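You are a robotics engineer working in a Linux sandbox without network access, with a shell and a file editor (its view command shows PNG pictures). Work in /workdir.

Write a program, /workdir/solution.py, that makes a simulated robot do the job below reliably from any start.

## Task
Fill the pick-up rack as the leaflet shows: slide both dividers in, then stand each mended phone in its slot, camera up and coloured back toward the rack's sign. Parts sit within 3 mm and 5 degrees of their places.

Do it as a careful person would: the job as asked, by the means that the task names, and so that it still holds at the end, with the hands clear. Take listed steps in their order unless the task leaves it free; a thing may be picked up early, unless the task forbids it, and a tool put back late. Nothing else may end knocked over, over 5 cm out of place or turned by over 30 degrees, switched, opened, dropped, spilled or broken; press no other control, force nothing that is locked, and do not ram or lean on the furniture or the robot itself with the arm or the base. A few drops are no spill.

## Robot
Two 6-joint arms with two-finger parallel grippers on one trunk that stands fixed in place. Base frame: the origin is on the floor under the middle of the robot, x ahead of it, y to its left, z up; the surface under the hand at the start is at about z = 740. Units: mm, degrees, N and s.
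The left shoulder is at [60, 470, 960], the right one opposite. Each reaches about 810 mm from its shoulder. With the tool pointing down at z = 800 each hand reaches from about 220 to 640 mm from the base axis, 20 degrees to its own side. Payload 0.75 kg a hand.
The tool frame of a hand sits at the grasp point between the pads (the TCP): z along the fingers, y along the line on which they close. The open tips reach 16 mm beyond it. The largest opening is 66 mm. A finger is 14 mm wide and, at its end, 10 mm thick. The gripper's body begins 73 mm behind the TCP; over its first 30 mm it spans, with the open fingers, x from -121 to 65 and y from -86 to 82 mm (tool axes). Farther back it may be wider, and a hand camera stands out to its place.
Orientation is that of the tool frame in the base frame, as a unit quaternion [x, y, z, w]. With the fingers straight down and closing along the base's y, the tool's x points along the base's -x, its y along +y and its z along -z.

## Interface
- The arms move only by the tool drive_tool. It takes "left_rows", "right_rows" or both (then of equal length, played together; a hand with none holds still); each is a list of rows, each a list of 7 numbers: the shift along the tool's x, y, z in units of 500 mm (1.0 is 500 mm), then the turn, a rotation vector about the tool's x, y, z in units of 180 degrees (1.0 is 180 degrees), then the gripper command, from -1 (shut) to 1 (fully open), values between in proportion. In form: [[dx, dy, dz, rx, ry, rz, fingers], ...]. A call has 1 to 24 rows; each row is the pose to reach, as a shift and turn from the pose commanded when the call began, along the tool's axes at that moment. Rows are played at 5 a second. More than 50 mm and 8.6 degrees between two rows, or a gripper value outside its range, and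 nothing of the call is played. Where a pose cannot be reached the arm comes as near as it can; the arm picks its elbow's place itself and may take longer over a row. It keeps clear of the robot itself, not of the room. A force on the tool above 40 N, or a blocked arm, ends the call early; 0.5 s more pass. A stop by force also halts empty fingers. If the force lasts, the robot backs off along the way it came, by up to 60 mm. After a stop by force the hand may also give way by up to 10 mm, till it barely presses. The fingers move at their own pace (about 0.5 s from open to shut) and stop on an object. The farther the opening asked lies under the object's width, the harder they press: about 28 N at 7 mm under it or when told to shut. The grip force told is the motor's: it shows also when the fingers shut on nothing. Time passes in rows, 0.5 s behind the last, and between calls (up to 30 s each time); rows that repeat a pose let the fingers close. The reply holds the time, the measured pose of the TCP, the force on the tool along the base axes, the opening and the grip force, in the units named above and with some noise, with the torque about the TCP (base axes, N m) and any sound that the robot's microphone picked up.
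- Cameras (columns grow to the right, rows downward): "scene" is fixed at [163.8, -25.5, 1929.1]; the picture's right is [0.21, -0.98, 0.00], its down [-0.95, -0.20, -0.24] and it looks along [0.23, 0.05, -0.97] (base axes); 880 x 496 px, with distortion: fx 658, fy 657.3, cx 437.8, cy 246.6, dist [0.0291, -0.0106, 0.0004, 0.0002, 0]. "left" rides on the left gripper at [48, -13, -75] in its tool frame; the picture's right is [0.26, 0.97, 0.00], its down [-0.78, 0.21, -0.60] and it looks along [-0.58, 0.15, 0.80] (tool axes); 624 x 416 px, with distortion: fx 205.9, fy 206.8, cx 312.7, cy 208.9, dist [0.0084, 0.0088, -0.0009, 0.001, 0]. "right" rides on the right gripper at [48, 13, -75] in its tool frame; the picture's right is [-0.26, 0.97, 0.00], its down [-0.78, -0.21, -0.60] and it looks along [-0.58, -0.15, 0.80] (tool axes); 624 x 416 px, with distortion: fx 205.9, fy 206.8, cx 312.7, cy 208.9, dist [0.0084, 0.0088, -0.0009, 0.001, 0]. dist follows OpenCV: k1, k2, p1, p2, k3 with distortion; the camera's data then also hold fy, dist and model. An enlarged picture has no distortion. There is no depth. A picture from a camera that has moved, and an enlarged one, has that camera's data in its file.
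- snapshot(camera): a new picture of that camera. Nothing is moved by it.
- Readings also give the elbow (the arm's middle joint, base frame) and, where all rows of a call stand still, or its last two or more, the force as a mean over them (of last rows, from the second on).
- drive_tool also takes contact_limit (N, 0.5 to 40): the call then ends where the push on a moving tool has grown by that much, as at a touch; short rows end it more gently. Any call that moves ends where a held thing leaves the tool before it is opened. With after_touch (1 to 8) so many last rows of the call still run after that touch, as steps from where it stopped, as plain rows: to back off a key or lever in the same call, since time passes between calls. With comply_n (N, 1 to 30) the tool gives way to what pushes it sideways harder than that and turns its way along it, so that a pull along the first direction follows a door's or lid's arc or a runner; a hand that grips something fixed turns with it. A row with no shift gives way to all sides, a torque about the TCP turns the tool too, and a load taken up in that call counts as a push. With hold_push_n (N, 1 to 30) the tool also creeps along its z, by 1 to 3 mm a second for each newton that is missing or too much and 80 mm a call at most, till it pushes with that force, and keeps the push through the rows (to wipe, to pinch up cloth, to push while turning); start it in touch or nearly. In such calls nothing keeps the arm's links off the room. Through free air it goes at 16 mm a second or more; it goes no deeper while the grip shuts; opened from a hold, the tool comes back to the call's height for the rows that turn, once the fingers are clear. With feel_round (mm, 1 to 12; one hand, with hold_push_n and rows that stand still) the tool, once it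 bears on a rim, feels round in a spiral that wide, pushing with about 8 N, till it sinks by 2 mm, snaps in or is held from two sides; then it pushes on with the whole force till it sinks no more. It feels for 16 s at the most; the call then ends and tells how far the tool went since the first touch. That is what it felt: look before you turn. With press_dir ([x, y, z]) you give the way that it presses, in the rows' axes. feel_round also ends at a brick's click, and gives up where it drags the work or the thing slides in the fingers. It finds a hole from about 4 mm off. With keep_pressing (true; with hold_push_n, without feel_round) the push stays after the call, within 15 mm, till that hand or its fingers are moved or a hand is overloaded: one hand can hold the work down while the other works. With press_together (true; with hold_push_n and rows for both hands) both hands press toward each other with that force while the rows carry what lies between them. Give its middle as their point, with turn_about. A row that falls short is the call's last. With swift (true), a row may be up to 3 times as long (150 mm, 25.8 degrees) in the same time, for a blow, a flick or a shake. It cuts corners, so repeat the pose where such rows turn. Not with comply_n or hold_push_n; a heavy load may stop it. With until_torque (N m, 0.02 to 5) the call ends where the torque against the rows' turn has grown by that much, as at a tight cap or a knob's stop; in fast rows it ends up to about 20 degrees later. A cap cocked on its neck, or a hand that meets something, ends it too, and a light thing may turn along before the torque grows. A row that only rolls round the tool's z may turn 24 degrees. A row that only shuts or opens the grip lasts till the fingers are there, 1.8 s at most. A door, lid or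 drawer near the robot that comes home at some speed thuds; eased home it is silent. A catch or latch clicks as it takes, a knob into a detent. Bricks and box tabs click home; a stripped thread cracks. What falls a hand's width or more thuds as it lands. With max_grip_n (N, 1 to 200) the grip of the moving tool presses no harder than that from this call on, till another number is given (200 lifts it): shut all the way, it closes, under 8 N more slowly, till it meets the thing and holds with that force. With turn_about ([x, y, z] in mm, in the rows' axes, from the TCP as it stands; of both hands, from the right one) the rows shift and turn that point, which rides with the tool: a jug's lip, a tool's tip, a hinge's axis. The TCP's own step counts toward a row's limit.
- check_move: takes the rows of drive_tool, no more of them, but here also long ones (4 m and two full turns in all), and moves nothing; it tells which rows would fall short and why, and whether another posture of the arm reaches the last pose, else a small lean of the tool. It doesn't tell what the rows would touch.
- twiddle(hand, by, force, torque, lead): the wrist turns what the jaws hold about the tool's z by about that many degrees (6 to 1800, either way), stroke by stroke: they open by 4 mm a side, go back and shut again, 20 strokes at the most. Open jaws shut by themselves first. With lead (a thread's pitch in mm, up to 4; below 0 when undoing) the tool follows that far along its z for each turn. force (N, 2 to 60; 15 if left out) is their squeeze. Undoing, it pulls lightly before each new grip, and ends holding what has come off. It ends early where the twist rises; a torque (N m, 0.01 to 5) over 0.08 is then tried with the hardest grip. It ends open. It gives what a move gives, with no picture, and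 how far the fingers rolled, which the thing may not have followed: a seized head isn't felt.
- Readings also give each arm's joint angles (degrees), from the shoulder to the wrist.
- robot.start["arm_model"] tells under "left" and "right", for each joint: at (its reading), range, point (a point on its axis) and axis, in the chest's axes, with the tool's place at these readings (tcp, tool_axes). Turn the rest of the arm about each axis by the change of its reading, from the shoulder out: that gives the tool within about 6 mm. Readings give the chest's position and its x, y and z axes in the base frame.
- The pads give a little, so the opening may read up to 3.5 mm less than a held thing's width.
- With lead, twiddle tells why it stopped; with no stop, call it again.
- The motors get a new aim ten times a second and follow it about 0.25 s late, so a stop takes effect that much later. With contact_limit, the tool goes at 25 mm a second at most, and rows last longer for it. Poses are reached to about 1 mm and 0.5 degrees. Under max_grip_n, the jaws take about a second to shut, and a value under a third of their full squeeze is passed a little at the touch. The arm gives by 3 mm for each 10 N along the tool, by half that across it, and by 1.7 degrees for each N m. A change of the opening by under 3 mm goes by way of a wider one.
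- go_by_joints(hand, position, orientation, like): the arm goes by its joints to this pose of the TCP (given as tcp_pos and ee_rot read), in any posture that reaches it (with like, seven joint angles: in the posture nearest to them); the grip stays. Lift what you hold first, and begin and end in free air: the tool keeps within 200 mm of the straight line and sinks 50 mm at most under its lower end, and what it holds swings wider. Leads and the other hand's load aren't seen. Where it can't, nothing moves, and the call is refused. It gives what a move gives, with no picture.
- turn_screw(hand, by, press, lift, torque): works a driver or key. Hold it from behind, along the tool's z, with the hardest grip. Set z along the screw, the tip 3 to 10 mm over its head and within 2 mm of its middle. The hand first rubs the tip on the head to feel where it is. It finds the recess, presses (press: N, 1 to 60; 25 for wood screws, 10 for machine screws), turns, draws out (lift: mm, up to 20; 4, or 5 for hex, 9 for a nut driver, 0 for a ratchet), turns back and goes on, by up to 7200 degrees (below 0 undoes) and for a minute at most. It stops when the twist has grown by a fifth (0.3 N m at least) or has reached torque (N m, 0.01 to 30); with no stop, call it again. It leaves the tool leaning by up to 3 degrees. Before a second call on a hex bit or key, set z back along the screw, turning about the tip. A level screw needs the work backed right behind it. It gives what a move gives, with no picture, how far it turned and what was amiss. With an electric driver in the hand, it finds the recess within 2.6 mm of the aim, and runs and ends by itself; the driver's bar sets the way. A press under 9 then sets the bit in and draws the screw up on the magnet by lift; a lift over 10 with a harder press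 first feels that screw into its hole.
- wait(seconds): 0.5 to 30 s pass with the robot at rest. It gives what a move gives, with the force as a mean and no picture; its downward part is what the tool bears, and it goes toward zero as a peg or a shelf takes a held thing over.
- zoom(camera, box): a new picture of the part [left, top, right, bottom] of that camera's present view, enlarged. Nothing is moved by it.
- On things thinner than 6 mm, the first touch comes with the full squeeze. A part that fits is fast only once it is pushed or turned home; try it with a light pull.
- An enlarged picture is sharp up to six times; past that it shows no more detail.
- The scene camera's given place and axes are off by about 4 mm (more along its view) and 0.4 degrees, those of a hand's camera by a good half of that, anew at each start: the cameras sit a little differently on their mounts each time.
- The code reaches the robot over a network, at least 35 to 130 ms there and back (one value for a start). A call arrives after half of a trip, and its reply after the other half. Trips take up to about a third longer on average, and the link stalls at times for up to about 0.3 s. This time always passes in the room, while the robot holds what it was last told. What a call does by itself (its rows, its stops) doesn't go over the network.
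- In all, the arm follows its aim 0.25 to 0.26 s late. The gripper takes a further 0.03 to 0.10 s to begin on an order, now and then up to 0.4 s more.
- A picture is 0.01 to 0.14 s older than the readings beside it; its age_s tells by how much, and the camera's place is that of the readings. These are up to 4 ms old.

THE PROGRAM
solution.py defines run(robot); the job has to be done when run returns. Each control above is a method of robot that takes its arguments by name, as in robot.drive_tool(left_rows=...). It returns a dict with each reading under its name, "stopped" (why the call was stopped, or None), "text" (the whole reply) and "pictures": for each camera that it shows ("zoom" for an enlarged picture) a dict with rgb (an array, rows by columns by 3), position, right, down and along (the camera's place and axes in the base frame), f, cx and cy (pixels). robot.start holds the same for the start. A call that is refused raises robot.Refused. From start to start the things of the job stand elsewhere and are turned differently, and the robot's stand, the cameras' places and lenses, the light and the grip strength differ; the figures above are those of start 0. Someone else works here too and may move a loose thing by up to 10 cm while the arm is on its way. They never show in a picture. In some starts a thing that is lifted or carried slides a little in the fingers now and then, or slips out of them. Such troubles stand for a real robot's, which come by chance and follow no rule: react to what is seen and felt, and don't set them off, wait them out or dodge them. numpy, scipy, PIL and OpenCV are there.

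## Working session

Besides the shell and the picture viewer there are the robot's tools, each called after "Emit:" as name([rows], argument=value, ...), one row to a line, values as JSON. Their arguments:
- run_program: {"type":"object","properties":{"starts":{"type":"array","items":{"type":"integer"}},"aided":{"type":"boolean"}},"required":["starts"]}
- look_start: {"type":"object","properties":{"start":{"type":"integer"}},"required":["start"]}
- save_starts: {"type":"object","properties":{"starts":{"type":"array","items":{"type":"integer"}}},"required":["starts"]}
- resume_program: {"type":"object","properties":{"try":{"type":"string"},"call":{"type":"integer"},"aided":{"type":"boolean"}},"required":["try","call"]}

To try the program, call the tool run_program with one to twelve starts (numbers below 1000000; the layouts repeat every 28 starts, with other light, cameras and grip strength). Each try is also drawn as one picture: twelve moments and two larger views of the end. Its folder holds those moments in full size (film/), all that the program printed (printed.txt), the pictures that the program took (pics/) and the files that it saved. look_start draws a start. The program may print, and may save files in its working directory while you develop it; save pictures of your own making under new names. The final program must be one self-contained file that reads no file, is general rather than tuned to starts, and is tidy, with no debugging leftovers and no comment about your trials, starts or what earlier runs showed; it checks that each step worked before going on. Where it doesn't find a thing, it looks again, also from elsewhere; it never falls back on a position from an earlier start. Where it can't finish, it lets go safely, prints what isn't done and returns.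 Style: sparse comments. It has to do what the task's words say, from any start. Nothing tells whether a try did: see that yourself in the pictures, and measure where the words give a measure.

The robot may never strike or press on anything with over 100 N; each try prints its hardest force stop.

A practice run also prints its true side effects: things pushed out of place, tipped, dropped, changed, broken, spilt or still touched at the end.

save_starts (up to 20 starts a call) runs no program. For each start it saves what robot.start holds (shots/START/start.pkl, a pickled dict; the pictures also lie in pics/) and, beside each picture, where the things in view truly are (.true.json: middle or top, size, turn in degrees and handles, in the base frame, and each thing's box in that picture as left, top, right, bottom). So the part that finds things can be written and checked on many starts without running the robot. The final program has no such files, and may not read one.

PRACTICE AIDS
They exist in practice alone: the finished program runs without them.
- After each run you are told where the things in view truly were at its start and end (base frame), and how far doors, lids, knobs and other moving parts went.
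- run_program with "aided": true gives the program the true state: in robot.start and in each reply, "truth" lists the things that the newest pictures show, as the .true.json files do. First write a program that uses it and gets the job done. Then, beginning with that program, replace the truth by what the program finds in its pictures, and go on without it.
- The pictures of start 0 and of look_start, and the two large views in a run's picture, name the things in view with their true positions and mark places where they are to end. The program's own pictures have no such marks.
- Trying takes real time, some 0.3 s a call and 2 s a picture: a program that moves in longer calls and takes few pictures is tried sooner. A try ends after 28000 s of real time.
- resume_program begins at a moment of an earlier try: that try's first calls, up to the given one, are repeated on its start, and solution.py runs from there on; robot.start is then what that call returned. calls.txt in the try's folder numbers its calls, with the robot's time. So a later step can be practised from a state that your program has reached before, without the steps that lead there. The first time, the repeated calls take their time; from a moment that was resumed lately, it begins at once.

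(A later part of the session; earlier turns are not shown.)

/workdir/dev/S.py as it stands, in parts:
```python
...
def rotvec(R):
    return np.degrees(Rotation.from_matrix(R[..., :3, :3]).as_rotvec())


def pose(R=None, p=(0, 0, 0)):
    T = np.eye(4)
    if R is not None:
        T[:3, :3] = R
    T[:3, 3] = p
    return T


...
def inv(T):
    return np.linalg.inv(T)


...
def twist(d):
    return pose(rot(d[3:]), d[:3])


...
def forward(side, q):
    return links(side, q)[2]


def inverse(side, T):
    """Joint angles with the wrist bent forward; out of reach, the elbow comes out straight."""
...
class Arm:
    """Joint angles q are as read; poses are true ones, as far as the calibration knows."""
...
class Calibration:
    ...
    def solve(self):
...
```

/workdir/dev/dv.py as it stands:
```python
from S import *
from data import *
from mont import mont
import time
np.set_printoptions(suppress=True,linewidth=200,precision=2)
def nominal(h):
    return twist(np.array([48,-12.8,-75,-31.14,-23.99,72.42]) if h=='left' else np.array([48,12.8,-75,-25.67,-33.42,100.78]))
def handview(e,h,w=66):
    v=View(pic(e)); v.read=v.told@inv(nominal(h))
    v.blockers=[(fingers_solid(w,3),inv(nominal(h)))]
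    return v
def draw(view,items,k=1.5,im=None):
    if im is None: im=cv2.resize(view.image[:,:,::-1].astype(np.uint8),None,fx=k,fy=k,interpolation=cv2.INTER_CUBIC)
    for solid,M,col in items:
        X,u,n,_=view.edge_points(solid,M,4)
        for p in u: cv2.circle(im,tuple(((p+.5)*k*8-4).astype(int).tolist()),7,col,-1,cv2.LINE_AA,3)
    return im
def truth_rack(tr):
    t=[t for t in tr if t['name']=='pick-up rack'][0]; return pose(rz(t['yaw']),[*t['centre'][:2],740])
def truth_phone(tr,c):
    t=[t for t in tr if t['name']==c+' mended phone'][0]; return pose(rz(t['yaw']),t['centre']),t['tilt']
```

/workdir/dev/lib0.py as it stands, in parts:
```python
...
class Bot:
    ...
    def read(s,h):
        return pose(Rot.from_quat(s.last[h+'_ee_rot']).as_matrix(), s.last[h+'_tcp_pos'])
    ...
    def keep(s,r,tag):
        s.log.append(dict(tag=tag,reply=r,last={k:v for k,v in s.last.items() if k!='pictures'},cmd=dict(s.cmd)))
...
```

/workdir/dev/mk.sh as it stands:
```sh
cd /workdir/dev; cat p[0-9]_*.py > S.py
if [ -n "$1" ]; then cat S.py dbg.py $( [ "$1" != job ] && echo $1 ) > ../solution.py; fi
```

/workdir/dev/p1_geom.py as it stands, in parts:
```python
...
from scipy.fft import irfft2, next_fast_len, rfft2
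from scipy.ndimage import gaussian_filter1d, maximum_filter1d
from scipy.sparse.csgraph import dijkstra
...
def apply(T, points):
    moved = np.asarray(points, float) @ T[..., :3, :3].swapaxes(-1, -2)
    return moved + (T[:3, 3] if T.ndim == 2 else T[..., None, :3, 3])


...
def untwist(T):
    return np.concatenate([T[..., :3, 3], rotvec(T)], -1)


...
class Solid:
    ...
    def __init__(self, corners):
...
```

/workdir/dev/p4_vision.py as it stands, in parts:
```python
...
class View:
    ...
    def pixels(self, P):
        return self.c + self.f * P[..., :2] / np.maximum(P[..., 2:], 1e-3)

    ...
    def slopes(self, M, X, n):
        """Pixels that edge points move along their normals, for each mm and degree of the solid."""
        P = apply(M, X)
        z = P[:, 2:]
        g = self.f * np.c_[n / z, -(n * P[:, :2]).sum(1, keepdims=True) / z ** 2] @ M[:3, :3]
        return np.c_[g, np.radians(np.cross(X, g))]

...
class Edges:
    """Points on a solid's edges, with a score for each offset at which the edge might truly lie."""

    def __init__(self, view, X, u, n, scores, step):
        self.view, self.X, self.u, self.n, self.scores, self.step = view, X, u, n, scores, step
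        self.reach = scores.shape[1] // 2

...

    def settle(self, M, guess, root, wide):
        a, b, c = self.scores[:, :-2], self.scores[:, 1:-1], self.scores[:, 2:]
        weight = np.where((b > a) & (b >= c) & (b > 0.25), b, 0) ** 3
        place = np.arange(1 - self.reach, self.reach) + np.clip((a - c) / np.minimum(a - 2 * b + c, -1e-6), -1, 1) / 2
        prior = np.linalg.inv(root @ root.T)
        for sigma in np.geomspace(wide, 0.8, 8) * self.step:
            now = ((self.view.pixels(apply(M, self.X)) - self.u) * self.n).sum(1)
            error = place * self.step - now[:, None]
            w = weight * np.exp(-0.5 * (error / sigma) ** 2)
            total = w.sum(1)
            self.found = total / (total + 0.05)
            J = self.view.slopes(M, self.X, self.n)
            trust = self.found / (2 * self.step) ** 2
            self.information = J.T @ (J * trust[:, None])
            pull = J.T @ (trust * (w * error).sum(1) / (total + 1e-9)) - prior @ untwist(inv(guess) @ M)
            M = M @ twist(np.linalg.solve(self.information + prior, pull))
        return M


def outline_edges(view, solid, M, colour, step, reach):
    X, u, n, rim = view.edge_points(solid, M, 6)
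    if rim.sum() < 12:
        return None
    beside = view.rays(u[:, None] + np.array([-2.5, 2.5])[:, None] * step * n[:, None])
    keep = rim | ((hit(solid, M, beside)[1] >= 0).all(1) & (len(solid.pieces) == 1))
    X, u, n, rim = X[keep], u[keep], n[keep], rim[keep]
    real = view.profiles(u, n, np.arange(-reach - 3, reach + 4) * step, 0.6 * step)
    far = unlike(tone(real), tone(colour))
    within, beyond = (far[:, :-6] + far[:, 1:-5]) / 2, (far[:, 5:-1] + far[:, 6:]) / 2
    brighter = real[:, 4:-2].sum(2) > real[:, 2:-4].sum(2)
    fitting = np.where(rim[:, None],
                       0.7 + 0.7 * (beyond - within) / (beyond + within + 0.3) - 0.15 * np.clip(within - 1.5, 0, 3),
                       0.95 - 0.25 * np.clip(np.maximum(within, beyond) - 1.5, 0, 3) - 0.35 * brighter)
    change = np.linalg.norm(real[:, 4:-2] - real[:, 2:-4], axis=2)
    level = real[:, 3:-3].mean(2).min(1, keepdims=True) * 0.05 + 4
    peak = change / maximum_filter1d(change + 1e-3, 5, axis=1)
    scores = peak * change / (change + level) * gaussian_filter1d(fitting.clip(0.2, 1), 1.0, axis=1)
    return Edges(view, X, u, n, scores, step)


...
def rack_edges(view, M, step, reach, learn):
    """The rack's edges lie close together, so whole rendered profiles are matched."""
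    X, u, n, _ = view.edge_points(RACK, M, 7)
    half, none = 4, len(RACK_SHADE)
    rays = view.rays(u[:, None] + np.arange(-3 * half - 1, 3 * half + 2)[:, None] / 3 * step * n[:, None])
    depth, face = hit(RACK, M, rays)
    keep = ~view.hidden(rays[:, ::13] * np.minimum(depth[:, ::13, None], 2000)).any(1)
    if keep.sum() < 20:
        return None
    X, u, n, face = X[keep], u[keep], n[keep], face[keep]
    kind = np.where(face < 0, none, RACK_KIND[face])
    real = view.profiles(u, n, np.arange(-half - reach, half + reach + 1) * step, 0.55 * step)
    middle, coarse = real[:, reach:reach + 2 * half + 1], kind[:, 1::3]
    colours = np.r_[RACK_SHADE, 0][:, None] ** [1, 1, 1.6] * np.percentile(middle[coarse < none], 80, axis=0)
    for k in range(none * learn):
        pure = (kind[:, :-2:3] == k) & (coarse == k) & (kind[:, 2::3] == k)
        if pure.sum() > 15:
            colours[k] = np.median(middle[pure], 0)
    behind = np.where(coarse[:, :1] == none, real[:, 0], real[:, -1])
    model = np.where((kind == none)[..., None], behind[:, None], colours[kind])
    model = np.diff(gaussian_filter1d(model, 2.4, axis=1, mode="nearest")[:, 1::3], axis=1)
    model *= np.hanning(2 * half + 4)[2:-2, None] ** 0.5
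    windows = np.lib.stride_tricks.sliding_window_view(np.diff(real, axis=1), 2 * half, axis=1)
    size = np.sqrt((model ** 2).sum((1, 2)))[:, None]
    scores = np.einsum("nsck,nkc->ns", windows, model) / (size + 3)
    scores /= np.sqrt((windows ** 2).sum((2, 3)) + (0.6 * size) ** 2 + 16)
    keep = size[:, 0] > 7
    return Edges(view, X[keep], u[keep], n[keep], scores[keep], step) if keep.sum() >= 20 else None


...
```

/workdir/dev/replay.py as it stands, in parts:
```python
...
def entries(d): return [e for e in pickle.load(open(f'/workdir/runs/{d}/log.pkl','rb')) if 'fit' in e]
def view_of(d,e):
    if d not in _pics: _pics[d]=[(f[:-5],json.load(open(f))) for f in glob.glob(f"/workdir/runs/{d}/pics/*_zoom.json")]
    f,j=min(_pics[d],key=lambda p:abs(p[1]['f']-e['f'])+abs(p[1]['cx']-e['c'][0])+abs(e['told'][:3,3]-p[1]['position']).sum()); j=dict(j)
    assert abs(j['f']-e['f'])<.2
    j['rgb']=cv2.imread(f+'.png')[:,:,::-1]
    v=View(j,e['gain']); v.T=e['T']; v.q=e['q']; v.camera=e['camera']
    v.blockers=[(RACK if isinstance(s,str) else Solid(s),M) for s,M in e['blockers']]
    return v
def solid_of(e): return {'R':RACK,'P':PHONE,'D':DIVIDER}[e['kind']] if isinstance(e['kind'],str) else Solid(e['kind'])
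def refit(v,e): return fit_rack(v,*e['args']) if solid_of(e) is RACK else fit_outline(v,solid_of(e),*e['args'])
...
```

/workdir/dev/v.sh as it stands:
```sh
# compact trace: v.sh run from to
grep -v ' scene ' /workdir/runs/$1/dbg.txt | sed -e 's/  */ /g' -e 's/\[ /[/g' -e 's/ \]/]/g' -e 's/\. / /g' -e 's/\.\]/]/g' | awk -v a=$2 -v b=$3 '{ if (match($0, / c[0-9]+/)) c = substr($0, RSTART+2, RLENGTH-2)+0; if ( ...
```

```bash
cd /workdir/dev; sh v.sh 014_start5 276 286 150; python3 - <<'E'
import pickle, numpy as np
for run in '014_start5','014_start1':
    L=pickle.load(open(f'/workdir/runs/{run}/log.pkl','rb')); last=None
    for e in L:
        if 'reply' in e:
            for t in e['reply'].get('truth') or []:
                if t['name']=='pick-up rack':
                    c=t['centre']+[t['yaw'],t['tilt']]
                    if c!=last: print(e['call'],c,end='; ')
                    last=c
    print()
E
```

```text
 f225 c276 right left divider q 0.78 col 0.3 d [-0.2 -1.7 0.6 -0.9 0 -0] err [-6.6 -3.7 2.6] yaw -1.1 (tilt 2/1)
 f226 c277 right rack q 0.73 d [-0.8 -3 -0.6 -0.1 0.3 -0.5] err [-2.8 -1.2 1.6] yaw -0.9 (tilt 0/0)
 line c278 right at [476.4 -279.4 937.4] off [2 1.3 4 -0.2 0.5 0] F [5.6 2.7 4.8] w 2.4 foot [-2.3 -3 87.1]
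 line c279 right at [476.4 -279.4 937.4] off [2.2 0.9 -2.8 0.2 -0.5 0.1] F [1.2 0.8 -8.6] w 2.4 foot [-1.2 -1.8 93.5]
 line c280 right at [476.4 -279.4 949.4] off [-1.5 0.5 -0.9 0.1 -0.4 0.1] F [-12.4 -4.3 -5.5] w 2.4 foot [-1 1.7 103.8]
 line c281 right at [476.4 -279.4 937.4] off [0.6 0.6 -3.2 0 -0.7 -0.1] F [2.7 0.8 5.6] w 2.4 foot [-1.2 0.1 93.9]
 line c282 right at [476.4 -279.4 919.4] off [-1.7 -0.9 -6.8 0.2 -0.7 -0.2] F [7.9 3.7 18] w 2.4 foot [0.8 2.4 79.5]
 line c283 right at [476.4 -279.4 874.8] off [-7 -0.1 -19.4 0.3 -2.4 0.2] F [3.3 2.8 27.4] w 2.6 foot [0.6 10.2 47.1]
 line c284 right at [476.4 -279.4 956.4] off [-1.4 -2.2 2.6 -0.3 0.1 0.1] F [0.4 0 -10] w 2.3 foot [0.9 1 107.5]
Trying again: the left divider does not go in.
 > recover 284 t 257.9
 go c284-285 right at [358.3 -138.2 995.1] q [48 19 77 -0 84 -12] off [-2.4 -3 1.3 0.2 -0 0.5] w 2.3
 > insert 313 t 260.3 left divider
1 [471.0, -333.0, 788.0, -56.0, 0]; 75 [472.0, -332.0, 789.0, -56.0, 0]; 76 [471.0, -333.0, 788.0, -56.0, 0]; 110 [472.0, -332.0, 789.0, -56.0, 0]; 111 [471.0, -333.0, 788.0, -56.0, 0]; 150 [471.0, -333.0, 789.0, -56.0, 0]; 151 [471.0, -333.0, 788.0, -56.0, 0]; 186 [472.0, -333.0, 788.0, -56.0, 0]; 191 [472.0, -332.0, 788.0, -56.0, 0]; 193 [473.0, -332.0, 788.0, -56.0, 0]; 196 [474.0, -332.0, 789.0, -55.0, 0]; 197 [474.0, -332.0, 788.0, -55.0, 0]; 202 [475.0, -331.0, 788.0, -55.0, 0]; 217 [474.0, -331.0, 788.0, -55.0, 0]; 221 [476.0, -330.0, 788.0, -54.0, 0]; 224 [477.0, -330.0, 788.0, -54.0, 0]; 228 [479.0, -328.0, 788.0, -53.0, 0]; 229 [480.0, -328.0, 788.0, -53.0, 0]; 232 [481.0, -327.0, 788.0, -52.0, 0]; 237 [484.0, -326.0, 788.0, -52.0, 0]; 238 [485.0, -326.0, 788.0, -51.0, 0]; 282 [485.0, -326.0, 789.0, -51.0, 0]; 283 [508.0, -308.0, 808.0, -51.0, 27]; 284 [518.0, -303.0, 788.0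, -54.0, 0]; 320 [541.0, -286.0, 808.0, -54.0, 27]; 321 [522.0, -299.0, 788.0, -55.0, 0]; 354 [528.0, -295.0, 796.0, -55.0, 8]; 355 [527.0, -296.0, 788.0, -55.0, 0]; 
1 [518.0, -257.0, 788.0, -64.0, 0]; 72 [518.0, -257.0, 789.0, -64.0, 0]; 73 [518.0, -257.0, 788.0, -64.0, 0]; 97 [518.0, -257.0, 789.0, -64.0, 0]; 98 [518.0, -257.0, 788.0, -64.0, 0]; 120 [519.0, -256.0, 789.0, -64.0, 1]; 121 [518.0, -257.0, 788.0, -64.0, 0]; 145 [518.0, -257.0, 789.0, -64.0, 0]; 146 [518.0, -257.0, 788.0, -64.0, 0]; 167 [518.0, -257.0, 789.0, -64.0, 0]; 168 [518.0, -257.0, 788.0, -64.0, 0]; 196 [519.0, -256.0, 789.0, -64.0, 1]; 197 [518.0, -257.0, 788.0, -64.0, 0]; 224 [518.0, -256.0, 788.0, -64.0, 0]; 226 [519.0, -256.0, 788.0, -63.0, 0]; 227 [520.0, -256.0, 788.0, -63.0, 0]; 232 [520.0, -255.0, 788.0, -63.0, 0]; 233 [521.0, -255.0, 788.0, -62.0, 0]; 236 [522.0, -255.0, 788.0, -62.0, 0]; 237 [523.0, -255.0, 788.0, -62.0, 0]; 250 [522.0, -253.0, 788.0, -62.0, 0]; 254 [524.0, -252.0, 788.0, -61.0, 0]; 255 [525.0, -251.0, 788.0, -61.0, 0]; 259 [527.0, -250.0, 788.0, -60.0, 0]; 262 [528.0, -249.0, 788.0, -60.0, 0]; 266 [528.0, -249.0, 788.0, -59.0, 0]; 267 [532.0, -247.0, 788.0, -58.0, 0]; 271 [534.0, -245.0, 788.0, -58.0, 0]; 272 [534.0, -245.0, 788.0, -57.0, 0]; 295 [534.0, -245.0, 788.0, -58.0, 0]; 305 [534.0, -244.0, 788.0, -58.0, 0]; 308 [535.0, -244.0, 788.0, -58.0, 0]; 320 [536.0, -243.0, 788.0, -58.0, 0]; 323 [536.0, -243.0, 788.0, -59.0, 0]; 326 [536.0, -242.0, 788.0, -59.0, 0]; 328 [537.0, -242.0, 788.0, -59.0, 0]; 355 [538.0, -241.0, 788.0, -59.0, 0]; 359 [538.0, -240.0, 788.0, -60.0, 0]; 362 [539.0, -239.0, 788.0, -60.0, 0]; 363 [540.0, -238.0, 788.0, -61.0, 0]; 366 [541.0, -238.0, 788.0, -61.0, 0]; 367 [541.0, -237.0, 788.0, -61.0, 0]; 373 [541.0, -237.0, 789.0, -61.0, 0]; 374 [541.0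, -237.0, 788.0, -61.0, 0]; 394 [541.0, -237.0, 789.0, -61.0, 0]; 395 [541.0, -237.0, 788.0, -61.0, 0]; 422 [541.0, -237.0, 789.0, -61.0, 0]; 423 [541.0, -237.0, 788.0, -61.0, 0]; 451 [542.0, -236.0, 788.0, -61.0, 0]; 454 [543.0, -235.0, 788.0, -62.0, 0]; 457 [544.0, -234.0, 788.0, -62.0, 0]; 460 [545.0, -233.0, 788.0, -63.0, 0]; 471 [545.0, -232.0, 788.0, -63.0, 0]; 476 [546.0, -232.0, 788.0, -63.0, 0]; 479 [546.0, -231.0, 788.0, -63.0, 0]; 480 [547.0, -230.0, 788.0, -64.0, 0]; 483 [548.0, -230.0, 788.0, -64.0, 0]; 
```

```bash
cd /workdir/dev; cat > lagdata.py <<'E'
import pickle, sys
from S import *
def lagdata(run, side):
    L=[e for e in pickle.load(open(f'/workdir/runs/{run}/log.pkl','rb')) if 'reply' in e]
    out=[]; A=None
    def meas(r): return pose(Rotation.from_quat(r[side+'_ee_rot']).as_matrix(), r[side+'_tcp_pos'])
    st=pickle.load(open(f'/workdir/shots/{run.split("start")[1]}/start.pkl','rb')); A=meas(st); q0=inverse(side,A)
    for e in L:
        rows=e['args'].get(side+'_rows'); r=e['reply']; q=inverse(side,meas(r))
        if rows:
            P=np.array([A]+[A@twist(np.array(x[:6])*([500]*3+[180]*3)) for x in rows]); aims=inverse(side,P); A=P[-1]
            if r['stopped']: A=meas(r)
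            out.append(dict(call=e['call'],aims=aims,q0=q0,q=q,F=np.array(r[side+'_wrist_force']),tq=np.array(r[side+'_torque']),w=r[side+'_gripper_width'],stopped=r['stopped']))
        q0=q
    return out
if __name__=='__main__':
    np.set_printoptions(suppress=True, precision=2, linewidth=220)
    for d in lagdata(sys.argv[1], sys.argv[2]):
        if int(sys.argv[3])<=d['call']<=int(sys.argv[4]):
            print(d['call'], len(d['aims'])-1, 'daim',(d['aims'][-1]-d['aims'][0])[:3],'dq',(d['q']-d['q0'])[:3],'lag',(d['q']-d['aims'][-1]),'F',d['F'].round())
E
python3 lagdata.py 014_start1 right 163 237
```

```text
163 9 daim [-29.18  18.75 -20.64] dq [-28.68  16.94 -19.84] lag [ 0.09 -0.53  0.68  0.27 -0.   -0.25] F [-20.  -7.  -4.]
166 2 daim [-0.11  1.37  2.09] dq [-0.33  1.3   1.37] lag [-0.13 -0.6  -0.05  0.47  0.13 -0.35] F [-6. -2.  2.]
167 2 daim [0.37 0.56 2.57] dq [-0.   -0.08  1.37] lag [-0.5  -1.25 -1.24  0.39  1.26 -0.24] F [13.  3. 19.]
168 3 daim [-0.   -2.82 -6.38] dq [ 0.15 -0.04 -4.84] lag [-0.35  1.53  0.3   0.59 -0.05 -0.21] F [-4. -2. -9.]
169 9 daim [ 28.86 -17.47  22.05] dq [ 28.93 -17.42  21.  ] lag [-0.28  1.58 -0.74  0.09  0.53 -0.01] F [13. 14.  1.]
185 9 daim [-29.28  18.9  -21.1 ] dq [-29.18  16.53 -19.26] lag [-0.18 -0.79  1.1   0.68 -0.15 -0.45] F [-21.  -7.  -4.]
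188 2 daim [0.   1.26 2.76] dq [-0.08  1.81  0.77] lag [-0.26 -0.24 -0.89  0.93  0.8  -0.42] F [4. 2. 5.]
189 1 daim [ 0.24 -2.57  0.45] dq [0.01 0.08 0.48] lag [-0.5   2.41 -0.87  0.84  0.68 -0.93] F [23.  7.  0.]
190 2 daim [ 0.2  -0.7  -3.67] dq [ 0.16 -1.21 -2.41] lag [-0.54  1.9   0.39  0.66  0.12 -0.63] F [  1.  -1. -10.]
191 2 daim [0.   2.99 3.81] dq [0.18 0.33 3.48] lag [-0.36 -0.76  0.06  0.35  0.14 -0.18] F [3. 0. 6.]
192 1 daim [-0.27  0.2  -1.74] dq [-0.07  0.54 -1.31] lag [-0.16 -0.43  0.49  0.7  -0.02 -0.15] F [-22.  -6.  -5.]
193 2 daim [-0.   -2.95 -1.74] dq [-0.02 -0.59 -2.06] lag [-0.18  1.94  0.17  1.    0.35 -0.44] F [-1. -0. -8.]
194 2 daim [0.   2.83 3.  ] dq [-0.11  0.26  2.5 ] lag [-0.29 -0.64 -0.33  0.67  0.62 -0.76] F [3. 2. 6.]
195 1 daim [-0.    0.   -0.84] dq [ 0.02  0.21 -0.22] lag [-0.27 -0.43  0.28  0.53  0.43 -0.43] F [-21.  -7.  -3.]
196 2 daim [-0.    0.49  3.35] dq [ 0.06 -0.68  2.3 ] lag [-0.22 -1.6  -0.77  0.44  0.68  0.04] F [12.  3. 21.]
197 2 daim [ 0.   -0.7  -6.46] dq [-0.08  0.95 -4.98] lag [-0.3   0.06  0.71  0.47 -0.09 -0.34] F [-16.  -6.  -7.]
198 10 daim [ 29.21 -20.15  22.51] dq [ 29.23 -19.1   21.99] lag [-0.27  1.11  0.19 -0.03  0.01 -0.32] F [14. 16.  3.]
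214 9 daim [-29.35  20.07 -22.36] dq [-29.29  18.44 -21.8 ] lag [-0.21 -0.52  0.76  0.5   0.05 -0.65] F [-21.  -7.  -4.]
217 2 daim [0.   0.29 3.32] dq [-0.03  0.12  2.47] lag [-0.24 -0.68 -0.09  0.71  0.11 -0.63] F [1. 1. 6.]
218 1 daim [0.37 0.08 0.21] dq [0.22 0.41 0.05] lag [-0.38 -0.35 -0.25  0.7   0.23 -0.65] F [-11.  -5.   0.]
219 2 daim [-0.    0.35  2.69] dq [-0.01  0.48  2.27] lag [-0.39 -0.22 -0.67  0.63  0.79 -0.24] F [5. 1. 5.]
220 4 daim [0.   2.01 4.93] dq [0.09 1.67 5.17] lag [-0.3  -0.56 -0.43  0.48  0.78 -0.2 ] F [ 3. -0.  7.]
221 3 daim [0.   1.67 1.94] dq [0.09 1.69 1.93] lag [-0.22 -0.54 -0.44  0.05  0.7   0.11] F [ 2. -1.  6.]
224 1 daim [-0.37  0.    0.16] dq [-0.22 -0.12  0.18] lag [-0.06 -0.66 -0.42 -0.06  1.03  0.25] F [ 0. -0.  8.]
225 1 daim [ 0.05 -0.06 -0.09] dq [-0.15 -0.09  0.18] lag [-0.26 -0.68 -0.15  0.32  0.82 -0.3 ] F [-6. -4.  7.]
226 1 daim [-0.   -2.82 -1.46] dq [ 0.    0.27 -1.11] lag [-0.26  2.4   0.2   0.32  0.38 -0.64] F [-4. -2. -8.]
227 1 daim [-0.   -0.    1.55] dq [-0.05 -0.3   0.73] lag [-0.31  2.11 -0.61  0.43  0.98 -0.66] F [21.  6. -2.]
228 1 daim [-0.    2.89  0.  ] dq [0.09 0.13 0.46] lag [-0.21 -0.65 -0.16  0.56  0.26 -0.55] F [4. 1. 6.]
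229 1 daim [0.   0.44 0.4 ] dq [-0.07  0.24 -0.29] lag [-0.28 -0.84 -0.84  0.66  1.05 -0.17] F [ 2.  0. 13.]
232 1 daim [-0.09 -2.73 -0.28] dq [ 0.   -0.16  0.09] lag [-0.19  1.72 -0.48 -0.09  0.77  0.17] F [21.  6. -1.]
233 1 daim [-0.    2.64  0.4 ] dq [0.05 0.07 0.04] lag [-0.14 -0.84 -0.83  0.13  1.03 -0.23] F [ 4.  0. 16.]
236 1 daim [ 0.02 -2.95  0.25] dq [-0.07 -0.32  0.56] lag [-0.23  1.79 -0.52  0.07  0.72  0.11] F [20.  5.  0.]
237 1 daim [-0.    2.64  0.39] dq [ 0.   -0.44  0.89] lag [-0.23 -1.29 -0.02  0.18  0.54 -0.32] F [ 2. -2. 13.]
```

```bash
cd /workdir/dev; cat > t29.py <<'E'
from lagdata import *
np.set_printoptions(suppress=True, precision=2, linewidth=220)
run,side='014_start1','right'
L=[e for e in pickle.load(open(f'/workdir/runs/{run}/log.pkl','rb')) if 'reply' in e]
s='left'
Q=np.array([inverse(s,pose(Rotation.from_quat(e['reply'][s+'_ee_rot']).as_matrix(), e['reply'][s+'_tcp_pos'])) for e in L if 60<e['call']<480])
J=np.array([e['reply'][s+'_joint angles'] for e in L if 60<e['call']<480])
print('noise IK',np.diff(Q,axis=0).std(0)/1.41,'told',np.diff(J,axis=0).std(0)/1.41)
print('pos noise',np.diff([e['reply'][s+'_tcp_pos'] for e in L if 60<e['call']<480],axis=0).std(0)/1.41)
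s='right'
Q=np.array([inverse(s,pose(Rotation.from_quat(e['reply'][s+'_ee_rot']).as_matrix(), e['reply'][s+'_tcp_pos'])) for e in L])
J=np.array([e['reply'][s+'_joint angles'] for e in L])[:,[0,1,3,4,5,6]]
print('IK-told',(Q-J).mean(0),(Q-J).std(0))
def jac(q):
    T=forward(side,q); o=[]
    for j in range(6):
        U=forward(side,q+0.01*np.eye(6)[j]); o.append(np.r_[(U-T)[:3,3]/1000/np.radians(0.01), rotvec(U[:3,:3]@T[:3,:3].T)/0.01])
    return np.array(o)
D=lagdata(run,side); 
told={e['call']:np.array(e['reply'][side+'_joint angles'])[[0,1,3,4,5,6]] for e in L}
for d in D:
    if 163<=d['call']<=237: print(d['call'],'daim',(d['aims'][-1]-d['aims'][0])[:3],'lag',(told[d['call']]-d['aims'][-1]),'tau',jac(d['q'])@np.r_[d['F'],d['tq']])
E
python3 t29.py
```

```text
noise IK [0.03 0.02 0.03 0.02 0.02 0.04] told [0.01 0.02 0.   0.01 0.   0.01 0.01]
pos noise [0.12 0.14 0.09]
IK-told [-0.01 -0.11  0.14 -0.01 -0.06  0.04] [0.09 0.14 0.26 0.09 0.17 0.13]
163 daim [-29.18  18.75 -20.64] lag [ 0.02 -0.28  0.28  0.24  0.28 -0.34] tau [ 0.57  2.21  6.   -0.08  4.63 -0.03]
166 daim [-0.11  1.37  2.09] lag [-0.08 -0.15 -0.61  0.54  0.59 -0.17] tau [-0.11 -1.1   0.69 -0.08  1.2   0.03]
167 daim [0.37 0.56 2.57] lag [-0.44 -1.21 -1.18  0.4   1.11 -0.27] tau [ -1.03 -10.12  -8.47  -0.11  -2.3   -0.01]
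168 daim [-0.   -2.82 -6.38] lag [-0.44  1.51  0.4   0.66 -0.14 -0.27] tau [-0.11  4.24  3.13 -0.07  0.47  0.03]
169 daim [ 28.86 -17.47  22.05] lag [-0.31  1.48 -0.35  0.29  0.09 -0.17] tau [-0.23  0.03 -4.86 -0.04 -4.04  0.  ]
185 daim [-29.28  18.9  -21.1 ] lag [-0.12 -0.62  0.75  0.51  0.01 -0.5 ] tau [0.6  2.6  6.31 0.04 4.64 0.05]
188 daim [0.   1.26 2.76] lag [-0.22 -0.28 -0.71  0.88  0.68 -0.5 ] tau [ 0.33 -2.42 -2.17  0.17 -0.52 -0.05]
189 daim [ 0.24 -2.57  0.45] lag [-0.46  2.29 -0.86  0.76  0.88 -0.81] tau [-0.92 -0.64 -5.51 -0.07 -4.68  0.03]
190 daim [ 0.2  -0.7  -3.67] lag [-0.46  2.09  0.21  0.66  0.13 -0.5 ] tau [-0.5   4.67  2.46 -0.18 -0.38  0.  ]
191 daim [0.   2.99 3.81] lag [-0.36 -0.6  -0.2   0.34  0.3  -0.25] tau [-0.39 -2.83 -2.19 -0.07 -0.36  0.06]
192 daim [-0.27  0.2  -1.74] lag [-0.09 -0.5   0.53  0.56 -0.05  0.01] tau [1.11 2.86 6.46 0.1  4.29 0.03]
193 daim [-0.   -2.95 -1.74] lag [-0.29  2.05  0.17  1.    0.27 -0.49] tau [ 0.1   3.84  2.32  0.01 -0.07  0.06]
194 daim [0.   2.83 3.  ] lag [-0.29 -0.39 -0.73  0.67  0.7  -0.73] tau [ 0.46 -2.66 -2.21  0.15 -0.43 -0.02]
195 daim [-0.    0.   -0.84] lag [-0.29 -0.29  0.11  0.52  0.57 -0.43] tau [ 0.46  2.26  6.11 -0.18  4.57 -0.1 ]
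196 daim [-0.    0.49  3.35] lag [-0.29 -1.47 -1.04  0.52  0.89  0.  ] tau [ -0.58 -10.89  -8.89   0.06  -2.27   0.04]
197 daim [ 0.   -0.7  -6.46] lag [-0.29  0.23  0.32  0.52  0.02 -0.25] tau [-0.37  3.44  5.36 -0.25  3.06  0.01]
198 daim [ 29.21 -20.15  22.51] lag [-0.2   1.18  0.01  0.04  0.08 -0.25] tau [ 0.03 -0.18 -5.32  0.11 -3.77  0.01]
214 daim [-29.35  20.07 -22.36] lag [-0.05 -0.38  0.47  0.39  0.24 -0.45] tau [ 0.58  2.39  6.26 -0.07  4.92 -0.  ]
217 daim [0.   0.29 3.32] lag [-0.15 -0.47 -0.34  0.74  0.23 -0.45] tau [ 0.38 -2.79 -1.66  0.29  0.13  0.02]
218 daim [0.37 0.08 0.21] lag [-0.41 -0.15 -0.55  0.63  0.43 -0.73] tau [-0.41 -0.17  2.26 -0.14  1.94 -0.  ]
219 daim [-0.    0.35  2.69] lag [-0.31 -0.1  -0.73  0.53  0.7  -0.24] tau [-0.44 -2.62 -2.52  0.06 -0.75  0.1 ]
220 daim [0.   2.01 4.93] lag [-0.31 -0.31 -0.77  0.53  0.94 -0.44] tau [-0.67 -3.39 -2.31 -0.03 -0.1   0.06]
221 daim [0.   1.67 1.94] lag [-0.31 -0.58 -0.4   0.17  0.67 -0.29] tau [-0.96 -2.99 -1.92 -0.17 -0.    0.08]
224 daim [-0.37  0.    0.16] lag [-0.04 -0.48 -0.36 -0.11  0.79  0.2 ] tau [-0.06 -3.82 -1.94 -0.09  0.34 -0.01]
225 daim [ 0.05 -0.06 -0.09] lag [-0.19 -0.42 -0.28  0.19  0.79 -0.2 ] tau [-0.79 -2.83  0.3  -0.44  1.66 -0.02]
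226 daim [-0.   -2.82 -1.46] lag [-0.19  2.4   0.08  0.31  0.6  -0.63] tau [-0.27  4.62  3.4  -0.4   0.62 -0.11]
227 daim [-0.   -0.    1.55] lag [-0.19  2.3  -1.06  0.41  1.19 -0.53] tau [-0.62 -0.8  -5.4  -0.21 -3.75 -0.07]
228 daim [-0.    2.89  0.  ] lag [-0.19 -0.49 -0.46  0.51  0.49 -0.73] tau [-0.01 -3.21 -2.48 -0.11 -0.42 -0.03]
229 daim [0.   0.44 0.4 ] lag [-0.29 -0.92 -0.86  0.64  1.12 -0.22] tau [ 0.02 -6.57 -3.72  0.16  0.19 -0.02]
232 daim [-0.09 -2.73 -0.28] lag [-0.2   1.71 -0.28  0.02  0.72 -0.12] tau [-0.76 -1.31 -5.53 -0.28 -3.61 -0.04]
233 daim [-0.    2.64  0.4 ] lag [-0.2  -1.03 -0.48  0.21  0.86 -0.29] tau [-0.35 -8.1  -5.01 -0.2  -0.25 -0.08]
236 daim [ 0.02 -2.95  0.25] lag [-0.22  1.62 -0.23  0.1   0.54 -0.04] tau [-1.08 -1.76 -5.58 -0.37 -3.44 -0.01]
237 daim [-0.    2.64  0.39] lag [-0.32 -1.02 -0.53  0.19  0.78 -0.4 ] tau [-1.07 -6.72 -3.82 -0.4   0.05 -0.02]
```

```bash
cd /workdir/dev; cat > t30.py <<'E'
from lagdata import *
np.set_printoptions(suppress=True, precision=2, linewidth=220)
for run,calls in ('014_start1',(69,92,117,140,165,187,216)),('014_start5',(72,108,144,184)):
    side='right'
    A=pickle.load(open(f'/workdir/runs/{run}/log.pkl','rb'))
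    st=pickle.load(open(f'/workdir/shots/{run.split("start")[1]}/start.pkl','rb'))
    arm=Arm(side,st)
    last=None
    for e in A:
        if 'reply' in e: last=e['reply']
        elif e['call'] in calls and e['kind']=='R':
            M=e['fit'][0]
            P=pose(Rotation.from_quat(last[side+'_ee_rot']).as_matrix(), last[side+'_tcp_pos'])
            J=forward(side,np.array(last[side+'_joint angles'])[[0,1,3,4,5,6]])
            Z=e['told']@inv(arm.mount)
            print(e['call'],'pose',(P@arm.mount@M)[:3,3],'zoom',(e['told']@M)[:3,3],'joints',(J@arm.mount@M)[:3,3],'J-P',(J-P)[:3,3],rotvec(J[:3,:3]@P[:3,:3].T),'Z-P',(Z-P)[:3,3], last['chest position'])
E
python3 t30.py; python3 - <<'E'
import pickle
L=[e for e in pickle.load(open('/workdir/runs/014_start1/log.pkl','rb')) if 'reply' in e]
for e in L[60:75]: r=e['reply']; print(e['call'], r['t'], r['chest position'], r['left_tcp_pos'], r['left_joint angles'], r['left_ee_rot'])
E
```

```text
69 pose [ 518.92 -248.12  741.76] zoom [ 518.87 -246.08  740.88] joints [ 518.63 -248.92  741.9 ] J-P [ 0.02 -0.16  0.17] [-0.15  0.07  0.11] Z-P [-0.26  1.74 -0.89] [0.7, -0.4, 958.4]
92 pose [ 519.28 -248.12  741.09] zoom [ 519.37 -245.98  741.32] joints [ 518.87 -248.72  741.68] J-P [-0.36 -0.29  0.63] [-0.07  0.01  0.04] Z-P [0.11 2.06 0.22] [0.7, -0.4, 958.4]
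117 pose [ 519.21 -248.43  741.78] zoom [ 517.52 -246.77  741.11] joints [ 518.35 -247.82  742.2 ] J-P [-0.61  0.01  0.28] [ 0.15  0.07 -0.02] Z-P [-1.19  0.82 -0.89] [0.7, -0.4, 958.4]
140 pose [ 519.37 -248.12  743.  ] zoom [ 519.32 -246.77  740.96] joints [ 518.4  -248.14  741.65] J-P [-0.44  0.15 -1.42] [-0.02  0.12  0.15] Z-P [-0.15  1.49 -2.  ] [0.7, -0.4, 958.4]
165 pose [ 518.49 -247.87  742.16] zoom [ 519.89 -245.61  740.48] joints [ 518.77 -248.74  741.97] J-P [ 0.73 -0.55 -0.23] [-0.08  0.11  0.04] Z-P [ 2.    1.97 -1.83] [0.7, -0.4, 958.4]
187 pose [ 517.95 -248.27  741.93] zoom [ 519.94 -246.51  740.94] joints [ 518.84 -248.67  742.03] J-P [0.67 0.25 0.23] [-0.15 -0.08  0.13] Z-P [ 1.6   1.79 -0.92] [0.7, -0.4, 958.4]
216 pose [ 518.5  -248.89  741.45] zoom [ 517.36 -246.98  740.32] joints [ 518.4  -248.09  741.58] J-P [-0.05  1.2   0.19] [-0.11  0.02 -0.02] Z-P [-1.1   2.13 -1.1 ] [0.7, -0.4, 958.4]
72 pose [ 472.43 -334.02  738.32] zoom [ 473.51 -333.78  739.74] joints [ 473.03 -334.86  738.43] J-P [ 0.9  -0.36  0.09] [-0.14  0.08 -0.07] Z-P [1.17 0.42 1.42] [-0.9, 0.3, 960.5]
108 pose [ 473.25 -334.15  739.08] zoom [ 471.83 -334.83  739.61] joints [ 473.61 -334.95  738.6 ] J-P [ 0.82 -0.68 -0.55] [-0.03  0.12  0.02] Z-P [-0.9  -0.72  0.43] [-0.9, 0.3, 960.5]
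144 pose [ 473.03 -335.44  738.23] zoom [ 473.2  -334.82  739.4 ] joints [ 473.39 -334.96  738.72] J-P [0.72 0.16 0.4 ] [ 0.08  0.1  -0.  ] Z-P [0.   0.46 1.18] [-0.9, 0.3, 960.5]
184 pose [ 473.19 -335.33  738.37] zoom [ 471.55 -334.17  739.37] joints [ 473.46 -334.38  738.65] J-P [0.39 1.01 0.26] [-0.01  0.03  0.04] Z-P [-1.59  0.98  0.98] [-0.9, 0.3, 960.5]
190 204.3 [0.7, -0.4, 958.4] [290.9, 707.3, 1028.2] [-45.6, -5.6, 0.0, 102.7, -0.3, 82.0, -2.2] [-0.37, 0.929, 0.007, 0.005]
191 205.2 [0.7, -0.4, 958.4] [290.9, 707.3, 1028.3] [-45.6, -5.6, 0.0, 102.7, -0.3, 82.0, -2.2] [-0.37, 0.929, 0.007, 0.005]
192 206.1 [0.7, -0.4, 958.4] [290.9, 707.3, 1028.3] [-45.6, -5.6, 0.0, 102.7, -0.3, 82.0, -2.2] [-0.37, 0.929, 0.007, 0.005]
193 207.1 [0.7, -0.4, 958.4] [290.9, 707.3, 1028.3] [-45.6, -5.6, 0.0, 102.7, -0.3, 82.0, -2.2] [-0.37, 0.929, 0.007, 0.005]
194 208.1 [0.7, -0.4, 958.4] [290.9, 707.3, 1028.3] [-45.6, -5.6, 0.0, 102.7, -0.3, 82.0, -2.2] [-0.37, 0.929, 0.007, 0.005]
195 208.9 [0.7, -0.4, 958.4] [290.9, 707.3, 1028.3] [-45.6, -5.6, 0.0, 102.7, -0.3, 82.0, -2.2] [-0.37, 0.929, 0.007, 0.005]
196 210.0 [0.3, -0.3, 958.4] [290.9, 707.3, 1028.3] [-45.6, -5.6, 0.0, 102.7, -0.3, 82.0, -2.2] [-0.37, 0.929, 0.007, 0.005]
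197 211.0 [0.7, -0.4, 958.4] [290.9, 707.3, 1028.3] [-45.6, -5.6, 0.0, 102.7, -0.3, 82.0, -2.2] [-0.37, 0.929, 0.007, 0.005]
198 213.8 [0.7, -0.4, 958.4] [290.9, 707.3, 1028.3] [-45.6, -5.6, 0.0, 102.7, -0.3, 82.0, -2.2] [-0.37, 0.929, 0.007, 0.005]
214 227.5 [0.7, -0.4, 958.4] [290.9, 707.3, 1028.4] [-45.6, -5.6, 0.0, 102.7, -0.3, 82.0, -2.2] [-0.369, 0.929, 0.006, 0.007]
217 229.2 [0.7, -0.4, 958.4] [290.9, 707.3, 1028.4] [-45.6, -5.6, 0.0, 102.7, -0.3, 82.0, -2.2] [-0.369, 0.929, 0.006, 0.007]
218 230.0 [0.7, -0.4, 958.4] [290.9, 707.3, 1028.4] [-45.6, -5.6, 0.0, 102.7, -0.3, 82.0, -2.2] [-0.369, 0.929, 0.006, 0.007]
219 231.1 [0.7, -0.4, 958.4] [290.8, 707.3, 1028.4] [-45.6, -5.6, 0.0, 102.7, -0.3, 82.0, -2.2] [-0.369, 0.929, 0.006, 0.007]
220 232.5 [0.6, -0.4, 958.4] [290.9, 707.3, 1028.4] [-45.6, -5.6, 0.0, 102.7, -0.3, 82.0, -2.2] [-0.369, 0.929, 0.006, 0.007]
221 233.7 [0.7, -0.4, 958.4] [290.9, 707.3, 1028.4] [-45.6, -5.6, 0.0, 102.7, -0.3, 82.0, -2.2] [-0.369, 0.929, 0.006, 0.007]
```

```bash
cd /workdir/dev; cat replay.py; mkdir -p old/v3; cp p[0-9]_*.py dbg.py old/v3/; python3 - <<'E'
import pickle
L=pickle.load(open('/workdir/runs/014_start1/log.pkl','rb'))
E
ls ../runs/014_start1/pics | head -5; cat ../runs/014_start1/pics/$(ls ../runs/014_start1/pics | grep json | sed -n 30p) | head -c 700; echo; cat fake.py | head -70; grep -n "zoom" x5.py x4.py | head
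```

```text
from dv import *
import json,glob,pickle
_pics={}
def entries(d): return [e for e in pickle.load(open(f'/workdir/runs/{d}/log.pkl','rb')) if 'fit' in e]
def view_of(d,e):
    if d not in _pics: _pics[d]=[(f[:-5],json.load(open(f))) for f in glob.glob(f"/workdir/runs/{d}/pics/*_zoom.json")]
    f,j=min(_pics[d],key=lambda p:abs(p[1]['f']-e['f'])+abs(p[1]['cx']-e['c'][0])+abs(e['told'][:3,3]-p[1]['position']).sum()); j=dict(j)
    assert abs(j['f']-e['f'])<.2
    j['rgb']=cv2.imread(f+'.png')[:,:,::-1]
    v=View(j,e['gain']); v.T=e['T']; v.q=e['q']; v.camera=e['camera']
    v.blockers=[(RACK if isinstance(s,str) else Solid(s),M) for s,M in e['blockers']]
    return v
def solid_of(e): return {'R':RACK,'P':PHONE,'D':DIVIDER}[e['kind']] if isinstance(e['kind'],str) else Solid(e['kind'])
def refit(v,e): return fit_rack(v,*e['args']) if solid_of(e) is RACK else fit_outline(v,solid_of(e),*e['args'])
if __name__=='__main__':
    import sys
    d=sys.argv[1]; ims=[]
    for e in entries(d):
        if str(e['n']) in sys.argv[2:]:
            v=view_of(d,e); f=refit(v,e); s=solid_of(e)
            print(e['n'],'old %.2f new %.2f'%(e['fit'][1],f.quality),'col %.1f'%unlike(tone(v.colour_of(s,f.M)),tone(e['args'][-1])) if s is not RACK else '',untwist(inv(e['args'][0])@f.M),'sd',np.sqrt(np.diag(inv(f.information+1e-4*np.eye(6)))))
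            im=draw(v,[(s,e['args'][0],(255,0,0)),(s,f.M,(0,0,255))],1); cv2.putText(im,str(e['n']),(5,20),0,.7,(0,0,255),2); ims.append(im)
    mont(ims,'/workdir/pics/m.png',3,600)
000_left.json
000_left.png
000_right.json
000_right.png
000_scene.json
{"position": [355.3, -469.1, 920.1], "right": [-0.603, 0.6976, 0.3871], "down": [0.2832, -0.2664, 0.9213], "along": [0.7458, 0.6651, -0.0369], "f": 401.5, "cx": 284.7, "cy": 268.3, "age_s": 0.045}
"""Kinematic stand-in: perfect arms, perfect looks."""
from dv import *
import S, json, glob, pickle
def truth(s):
    T={}
    for f in sorted(glob.glob(f'/workdir/shots/{s}/pics/*.true.json')):
        for t in json.load(open(f))['things']: T[t['name'],tuple(t.get('centre',()))]=t
    return list(T.values())
class Fake:
    class Refused(Exception): pass
    def __init__(s,n):
        s.start=pickle.load(open(f'/workdir/shots/{n}/start.pkl','rb')); s.state={k:v for k,v in s.start.items() if k!='pictures'}; s.state['stopped']=None; s.rows=0; s.calls=0
        s.T={h:pose(Rotation.from_quat(s.start[h+'_ee_rot']).as_matrix(),s.start[h+'_tcp_pos']) for h in SIDES}
    def drive_tool(s,**k):
        for h in SIDES:
            rows=k.get(h+'_rows')
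            if rows:
                R=np.array(rows)[:,:6]*([500]*3+[180]*3); P=[np.eye(4)]+[twist(r) for r in R]
                assert len(rows)<=24
                for a,b in zip(P,P[1:]):
                    d=apart(a,b); assert d[0]<50 and d[1]<8.6,d
                s.T[h]=s.T[h]@P[-1]; s.rows+=len(rows); s.calls+=1
                s.state[h+'_tcp_pos']=s.T[h][:3,3]; s.state[h+'_ee_rot']=Rotation.from_matrix(s.T[h][:3,:3]).as_quat()
                s.state[h+'_gripper_width']=max((rows[-1][6]+1)*33,s.held.get(h,0) if rows[-1][6]<-0.9 else 0)
        return s.state
    held={}
def make(n,rng=None):
    r=Fake(n); j=Job(r); b=j.bench; tr=truth(n)
    for a in j.arms: a.lag[:]=0; a.learn_lag=lambda *x:None
    b.rack.expect(truth_rack(tr))
    for t in b.phones:
        try: P,tilt=truth_phone(tr,t.colour)
        except IndexError: continue
        if tilt>1:
            e=[x for x in tr if x['name']==t.colour+' mended phone'][0]; dz=e['foot_top_z'][1]-e['foot_top_z'][0]-8
            P=P@pose(rx(tilt) if abs(dz-125*np.sin(np.radians(tilt)))<abs(dz-59*np.sin(np.radians(tilt))) else ry(tilt))
        t.expect(P)
    D=[pose(rz(t['yaw']),[*t['centre'][:2],744]) for t in tr if t['name']=='rack divider']
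    for t,T,x in zip(b.dividers,D,(-GROOVE_X,GROOVE_X)): t.expect(T); t.place=shift(x,0,GROOVE_FLOOR)
    v=View(r.start['pictures']['scene']); v.image*=TopView(v).white_balance(); top=TopView(v)
    keep=[t.pose for t in b.things]; b.survey_table(top)
    j.look=lambda *a,**k:None; j.inspect_load=lambda *a,**k:(None,None); b.note=lambda *a:None; j.view_divider=lambda t:None; j.check=lambda t:None
    co=j.close_on
    def close_on(arm,thing,grasp,look): r.held[arm.side]=grasp.width; co(arm,thing,grasp,look)
    j.close_on=close_on
    return j,r
x5.py:14:            rig.grip(arm,o); v=rig.zoom('scene',apply(arm.tool(),box(-100,100,-100,100,-170,20)),0)
```

```bash
cd /workdir/dev; python3 - <<'E'
import re
def sub(f, a, b, n=1):
    s=open(f).read(); assert s.count(a)>=1, (f,a[:60]); assert n!=1 or s.count(a)==1, (f,a[:60],s.count(a)); open(f,'w').write(s.replace(a,b))
def cut(f, start, end, new):
    s=open(f).read(); i=s.index(start); j=s.index(end,i) if end else len(s); open(f,'w').write(s[:i]+new+s[j:])
f='p4_vision.py'
sub(f,'''    def __init__(self, view, X, u, n, scores, step):
        self.view, self.X, self.u, self.n, self.scores, self.step = view, X, u, n, scores, step
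''','''    def __init__(self, view, X, u, n, rim, scores, step):
        self.view, self.X, self.u, self.n, self.rim, self.scores, self.step = view, X, u, n, rim, scores, step
''')
cut(f,'    def settle(self, M, guess','def outline_edges','''    def settle(self, M, guess, root, wide):
        """Least squares on the pose and on how much blur swells the outline."""
        a, b, c = self.scores[:, :-2], self.scores[:, 1:-1], self.scores[:, 2:]
        weight = np.where((b > a) & (b >= c) & (b > 0.25), b, 0) ** 3
        place = np.arange(1 - self.reach, self.reach) + np.clip((a - c) / np.minimum(a - 2 * b + c, -1e-6), -1, 1) / 2
        prior, swell = block_diag(inv(root @ root.T), 2.0), 0.0
        for sigma in np.geomspace(wide, 0.8, 8) * self.step:
            now = ((self.view.pixels(apply(M, self.X)) - self.u) * self.n).sum(1) + swell * self.rim
            error = place * self.step - now[:, None]
            w = weight * np.exp(-0.5 * (error / sigma) ** 2)
            total = w.sum(1)
            self.found = total / (total + 0.05)
            J = np.c_[self.view.slopes(M, self.X, self.n), self.rim]
            trust = self.found / (2 * self.step) ** 2
            H = J.T @ (J * trust[:, None])
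            pull = J.T @ (trust * (w * error).sum(1) / (total + 1e-9)) - prior @ np.r_[untwist(inv(guess) @ M), swell]
            step = np.linalg.solve(H + prior, pull)
            M, swell = M @ twist(step[:6]), swell + step[6]
        self.information = H[:6, :6] - np.outer(H[6, :6], H[6, :6]) / (H + prior)[6, 6]
        return M


''')
sub(f,'return Edges(view, X, u, n, scores, step)','return Edges(view, X, u, n, rim, scores, step)')
sub(f,'''    return Edges(view, X[keep], u[keep], n[keep], scores[keep], step) if keep.sum() >= 20 else None''',
'''    if keep.sum() < 20:
        return None
    return Edges(view, X[keep], u[keep], n[keep], np.zeros(keep.sum()), scores[keep], step)''')
sub('p1_geom.py','from scipy.ndimage','from scipy.linalg import block_diag\nfrom scipy.ndimage')
E
sh mk.sh; cat > t31.py <<'E'
from replay import *
for d,ns in ('014_start1',(54,55,56,57,80,103,197,199,201,334,336,338,60,62,344,345,366)),('014_start5',(60,61,62,63,98,180,182,224,225)):
  for e in entries(d):
    if e['n'] in ns:
        v=view_of(d,e); s=solid_of(e); f=refit(v,e)
        print(e['n'],e['kind'],'q %.2f %.2f'%(e['fit'][1],f.quality),'old',untwist(inv(e['args'][0])@e['fit'][0]).round(1),'new',untwist(inv(e['args'][0])@f.M).round(1))
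E
python3 t31.py
```

```text
54 D q 0.81 0.82 old [ 2.   1.6  1.1 -0.2 -0.9  1.1] new [ 2.4  1.9  0.4 -0.  -1.2  0.9]
55 D q 0.77 0.78 old [-0.5 -0.8  1.5  1.1 -0.5 -0.1] new [-0.1 -0.5  0.7  1.1 -0.7 -0.2]
56 D q 0.86 0.86 old [ 0.8 -2.9  1.1 -1.7 -0.6  0. ] new [ 1.  -1.7  0.6 -1.1 -0.7  0. ]
57 D q 0.76 0.77 old [-0.  -0.7  0.2 -0.4  0.   0.2] new [ 0.  -0.5  0.1 -0.3 -0.   0.2]
60 P q 0.92 0.93 old [  2.   -1.6 -11.7  -0.4   0.4   0. ] new [-0.4  0.5 -4.3  0.3  0.5  0.2]
62 P q 0.85 0.90 old [  5.9  -7.9 -14.9  -0.3   0.8  -0.5] new [ 1.3 -2.8 -3.7  0.2  0.5 -0.3]
80 D q 0.77 0.77 old [-0.1 -1.3  0.4 -0.7  0.  -0.1] new [-0.  -1.   0.2 -0.5 -0.  -0.1]
103 D q 0.76 0.76 old [-0.  -0.7  0.2 -0.4 -0.  -0.1] new [ 0.  -0.7  0.2 -0.4 -0.  -0.1]
197 D q 0.76 0.76 old [ 0.5 -0.6  0.5 -0.2 -0.3 -0.1] new [ 0.6 -0.2  0.4 -0.1 -0.3 -0.1]
199 D q 0.77 0.76 old [ 0.7 -1.9  0.7 -1.1 -0.3  0.2] new [ 0.6 -1.5  0.6 -0.9 -0.3  0.2]
201 D q 0.77 0.76 old [ 0.3 -1.5  0.7 -0.8 -0.2 -0.1] new [ 0.3 -1.   0.4 -0.5 -0.2 -0. ]
334 D q 0.76 0.77 old [ 0.2 -4.2  1.9 -2.  -0.   0.1] new [ 0.3 -3.1  1.3 -1.5 -0.1  0.2]
336 D q 0.77 0.78 old [ 0.1 -4.3  1.7 -2.3 -0.1  0.1] new [ 0.2 -2.9  1.  -1.7 -0.1  0.2]
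338 D q 0.77 0.78 old [-0.4 -2.5  1.4 -1.1  0.1 -0.3] new [-0.3 -1.1  0.6 -0.5  0.1 -0.2]
344 P q 0.93 0.93 old [ 0.2 -1.   0.9  0.1 -0.1 -0.1] new [ 0.2 -1.   1.1  0.1 -0.2 -0.1]
345 P q 0.88 0.88 old [-0.2  0.2  0.  -0.  -0.1 -0. ] new [-0.2  0.2  0.  -0.  -0.1 -0. ]
366 P q 0.86 0.86 old [-0.  -3.2 -5.4 -0.3 -0.  -0.1] new [-0.1 -3.2 -5.3 -0.3 -0.1 -0.1]
60 D q 0.88 0.88 old [ 2.9 -2.9 -0.3  0.8 -1.8 -1.3] new [ 3.  -2.7 -0.3  0.9 -1.9 -1.3]
61 D q 0.77 0.77 old [-3.6  2.2  1.9  0.5  1.2  0.9] new [-3.1  2.3  0.9  0.3  0.8  0.7]
62 D q 0.81 0.81 old [ 1.  -1.3  0.2 -1.1 -0.7  0.2] new [ 1.  -1.3  0.2 -1.1 -0.7  0.2]
63 D q 0.81 0.81 old [-0.1 -1.2  0.4 -0.7  0.  -0. ] new [-0.  -0.8  0.2 -0.5 -0.  -0. ]
98 D q 0.81 0.81 old [ 0.1  0.   0.1  0.  -0.1  0. ] new [ 0.1  0.2 -0.   0.1 -0.1  0. ]
180 D q 0.77 0.78 old [ 0.2 -0.6  0.1  0.  -0.  -0.2] new [ 0.1 -0.8 -0.   0.   0.  -0.1]
182 D q 0.74 0.76 old [ 0.2 -0.1  0.1 -0.  -0.2 -0.2] new [ 0.2  0.   0.  -0.  -0.2 -0.2]
224 D q 0.83 0.82 old [ 0.8 -2.   0.7 -1.3 -0.5  0.2] new [ 0.9 -2.   0.6 -1.3 -0.5  0.2]
225 D q 0.78 0.78 old [-0.2 -1.7  0.6 -0.9  0.  -0. ] new [-0.  -1.1  0.3 -0.7 -0.  -0. ]
```

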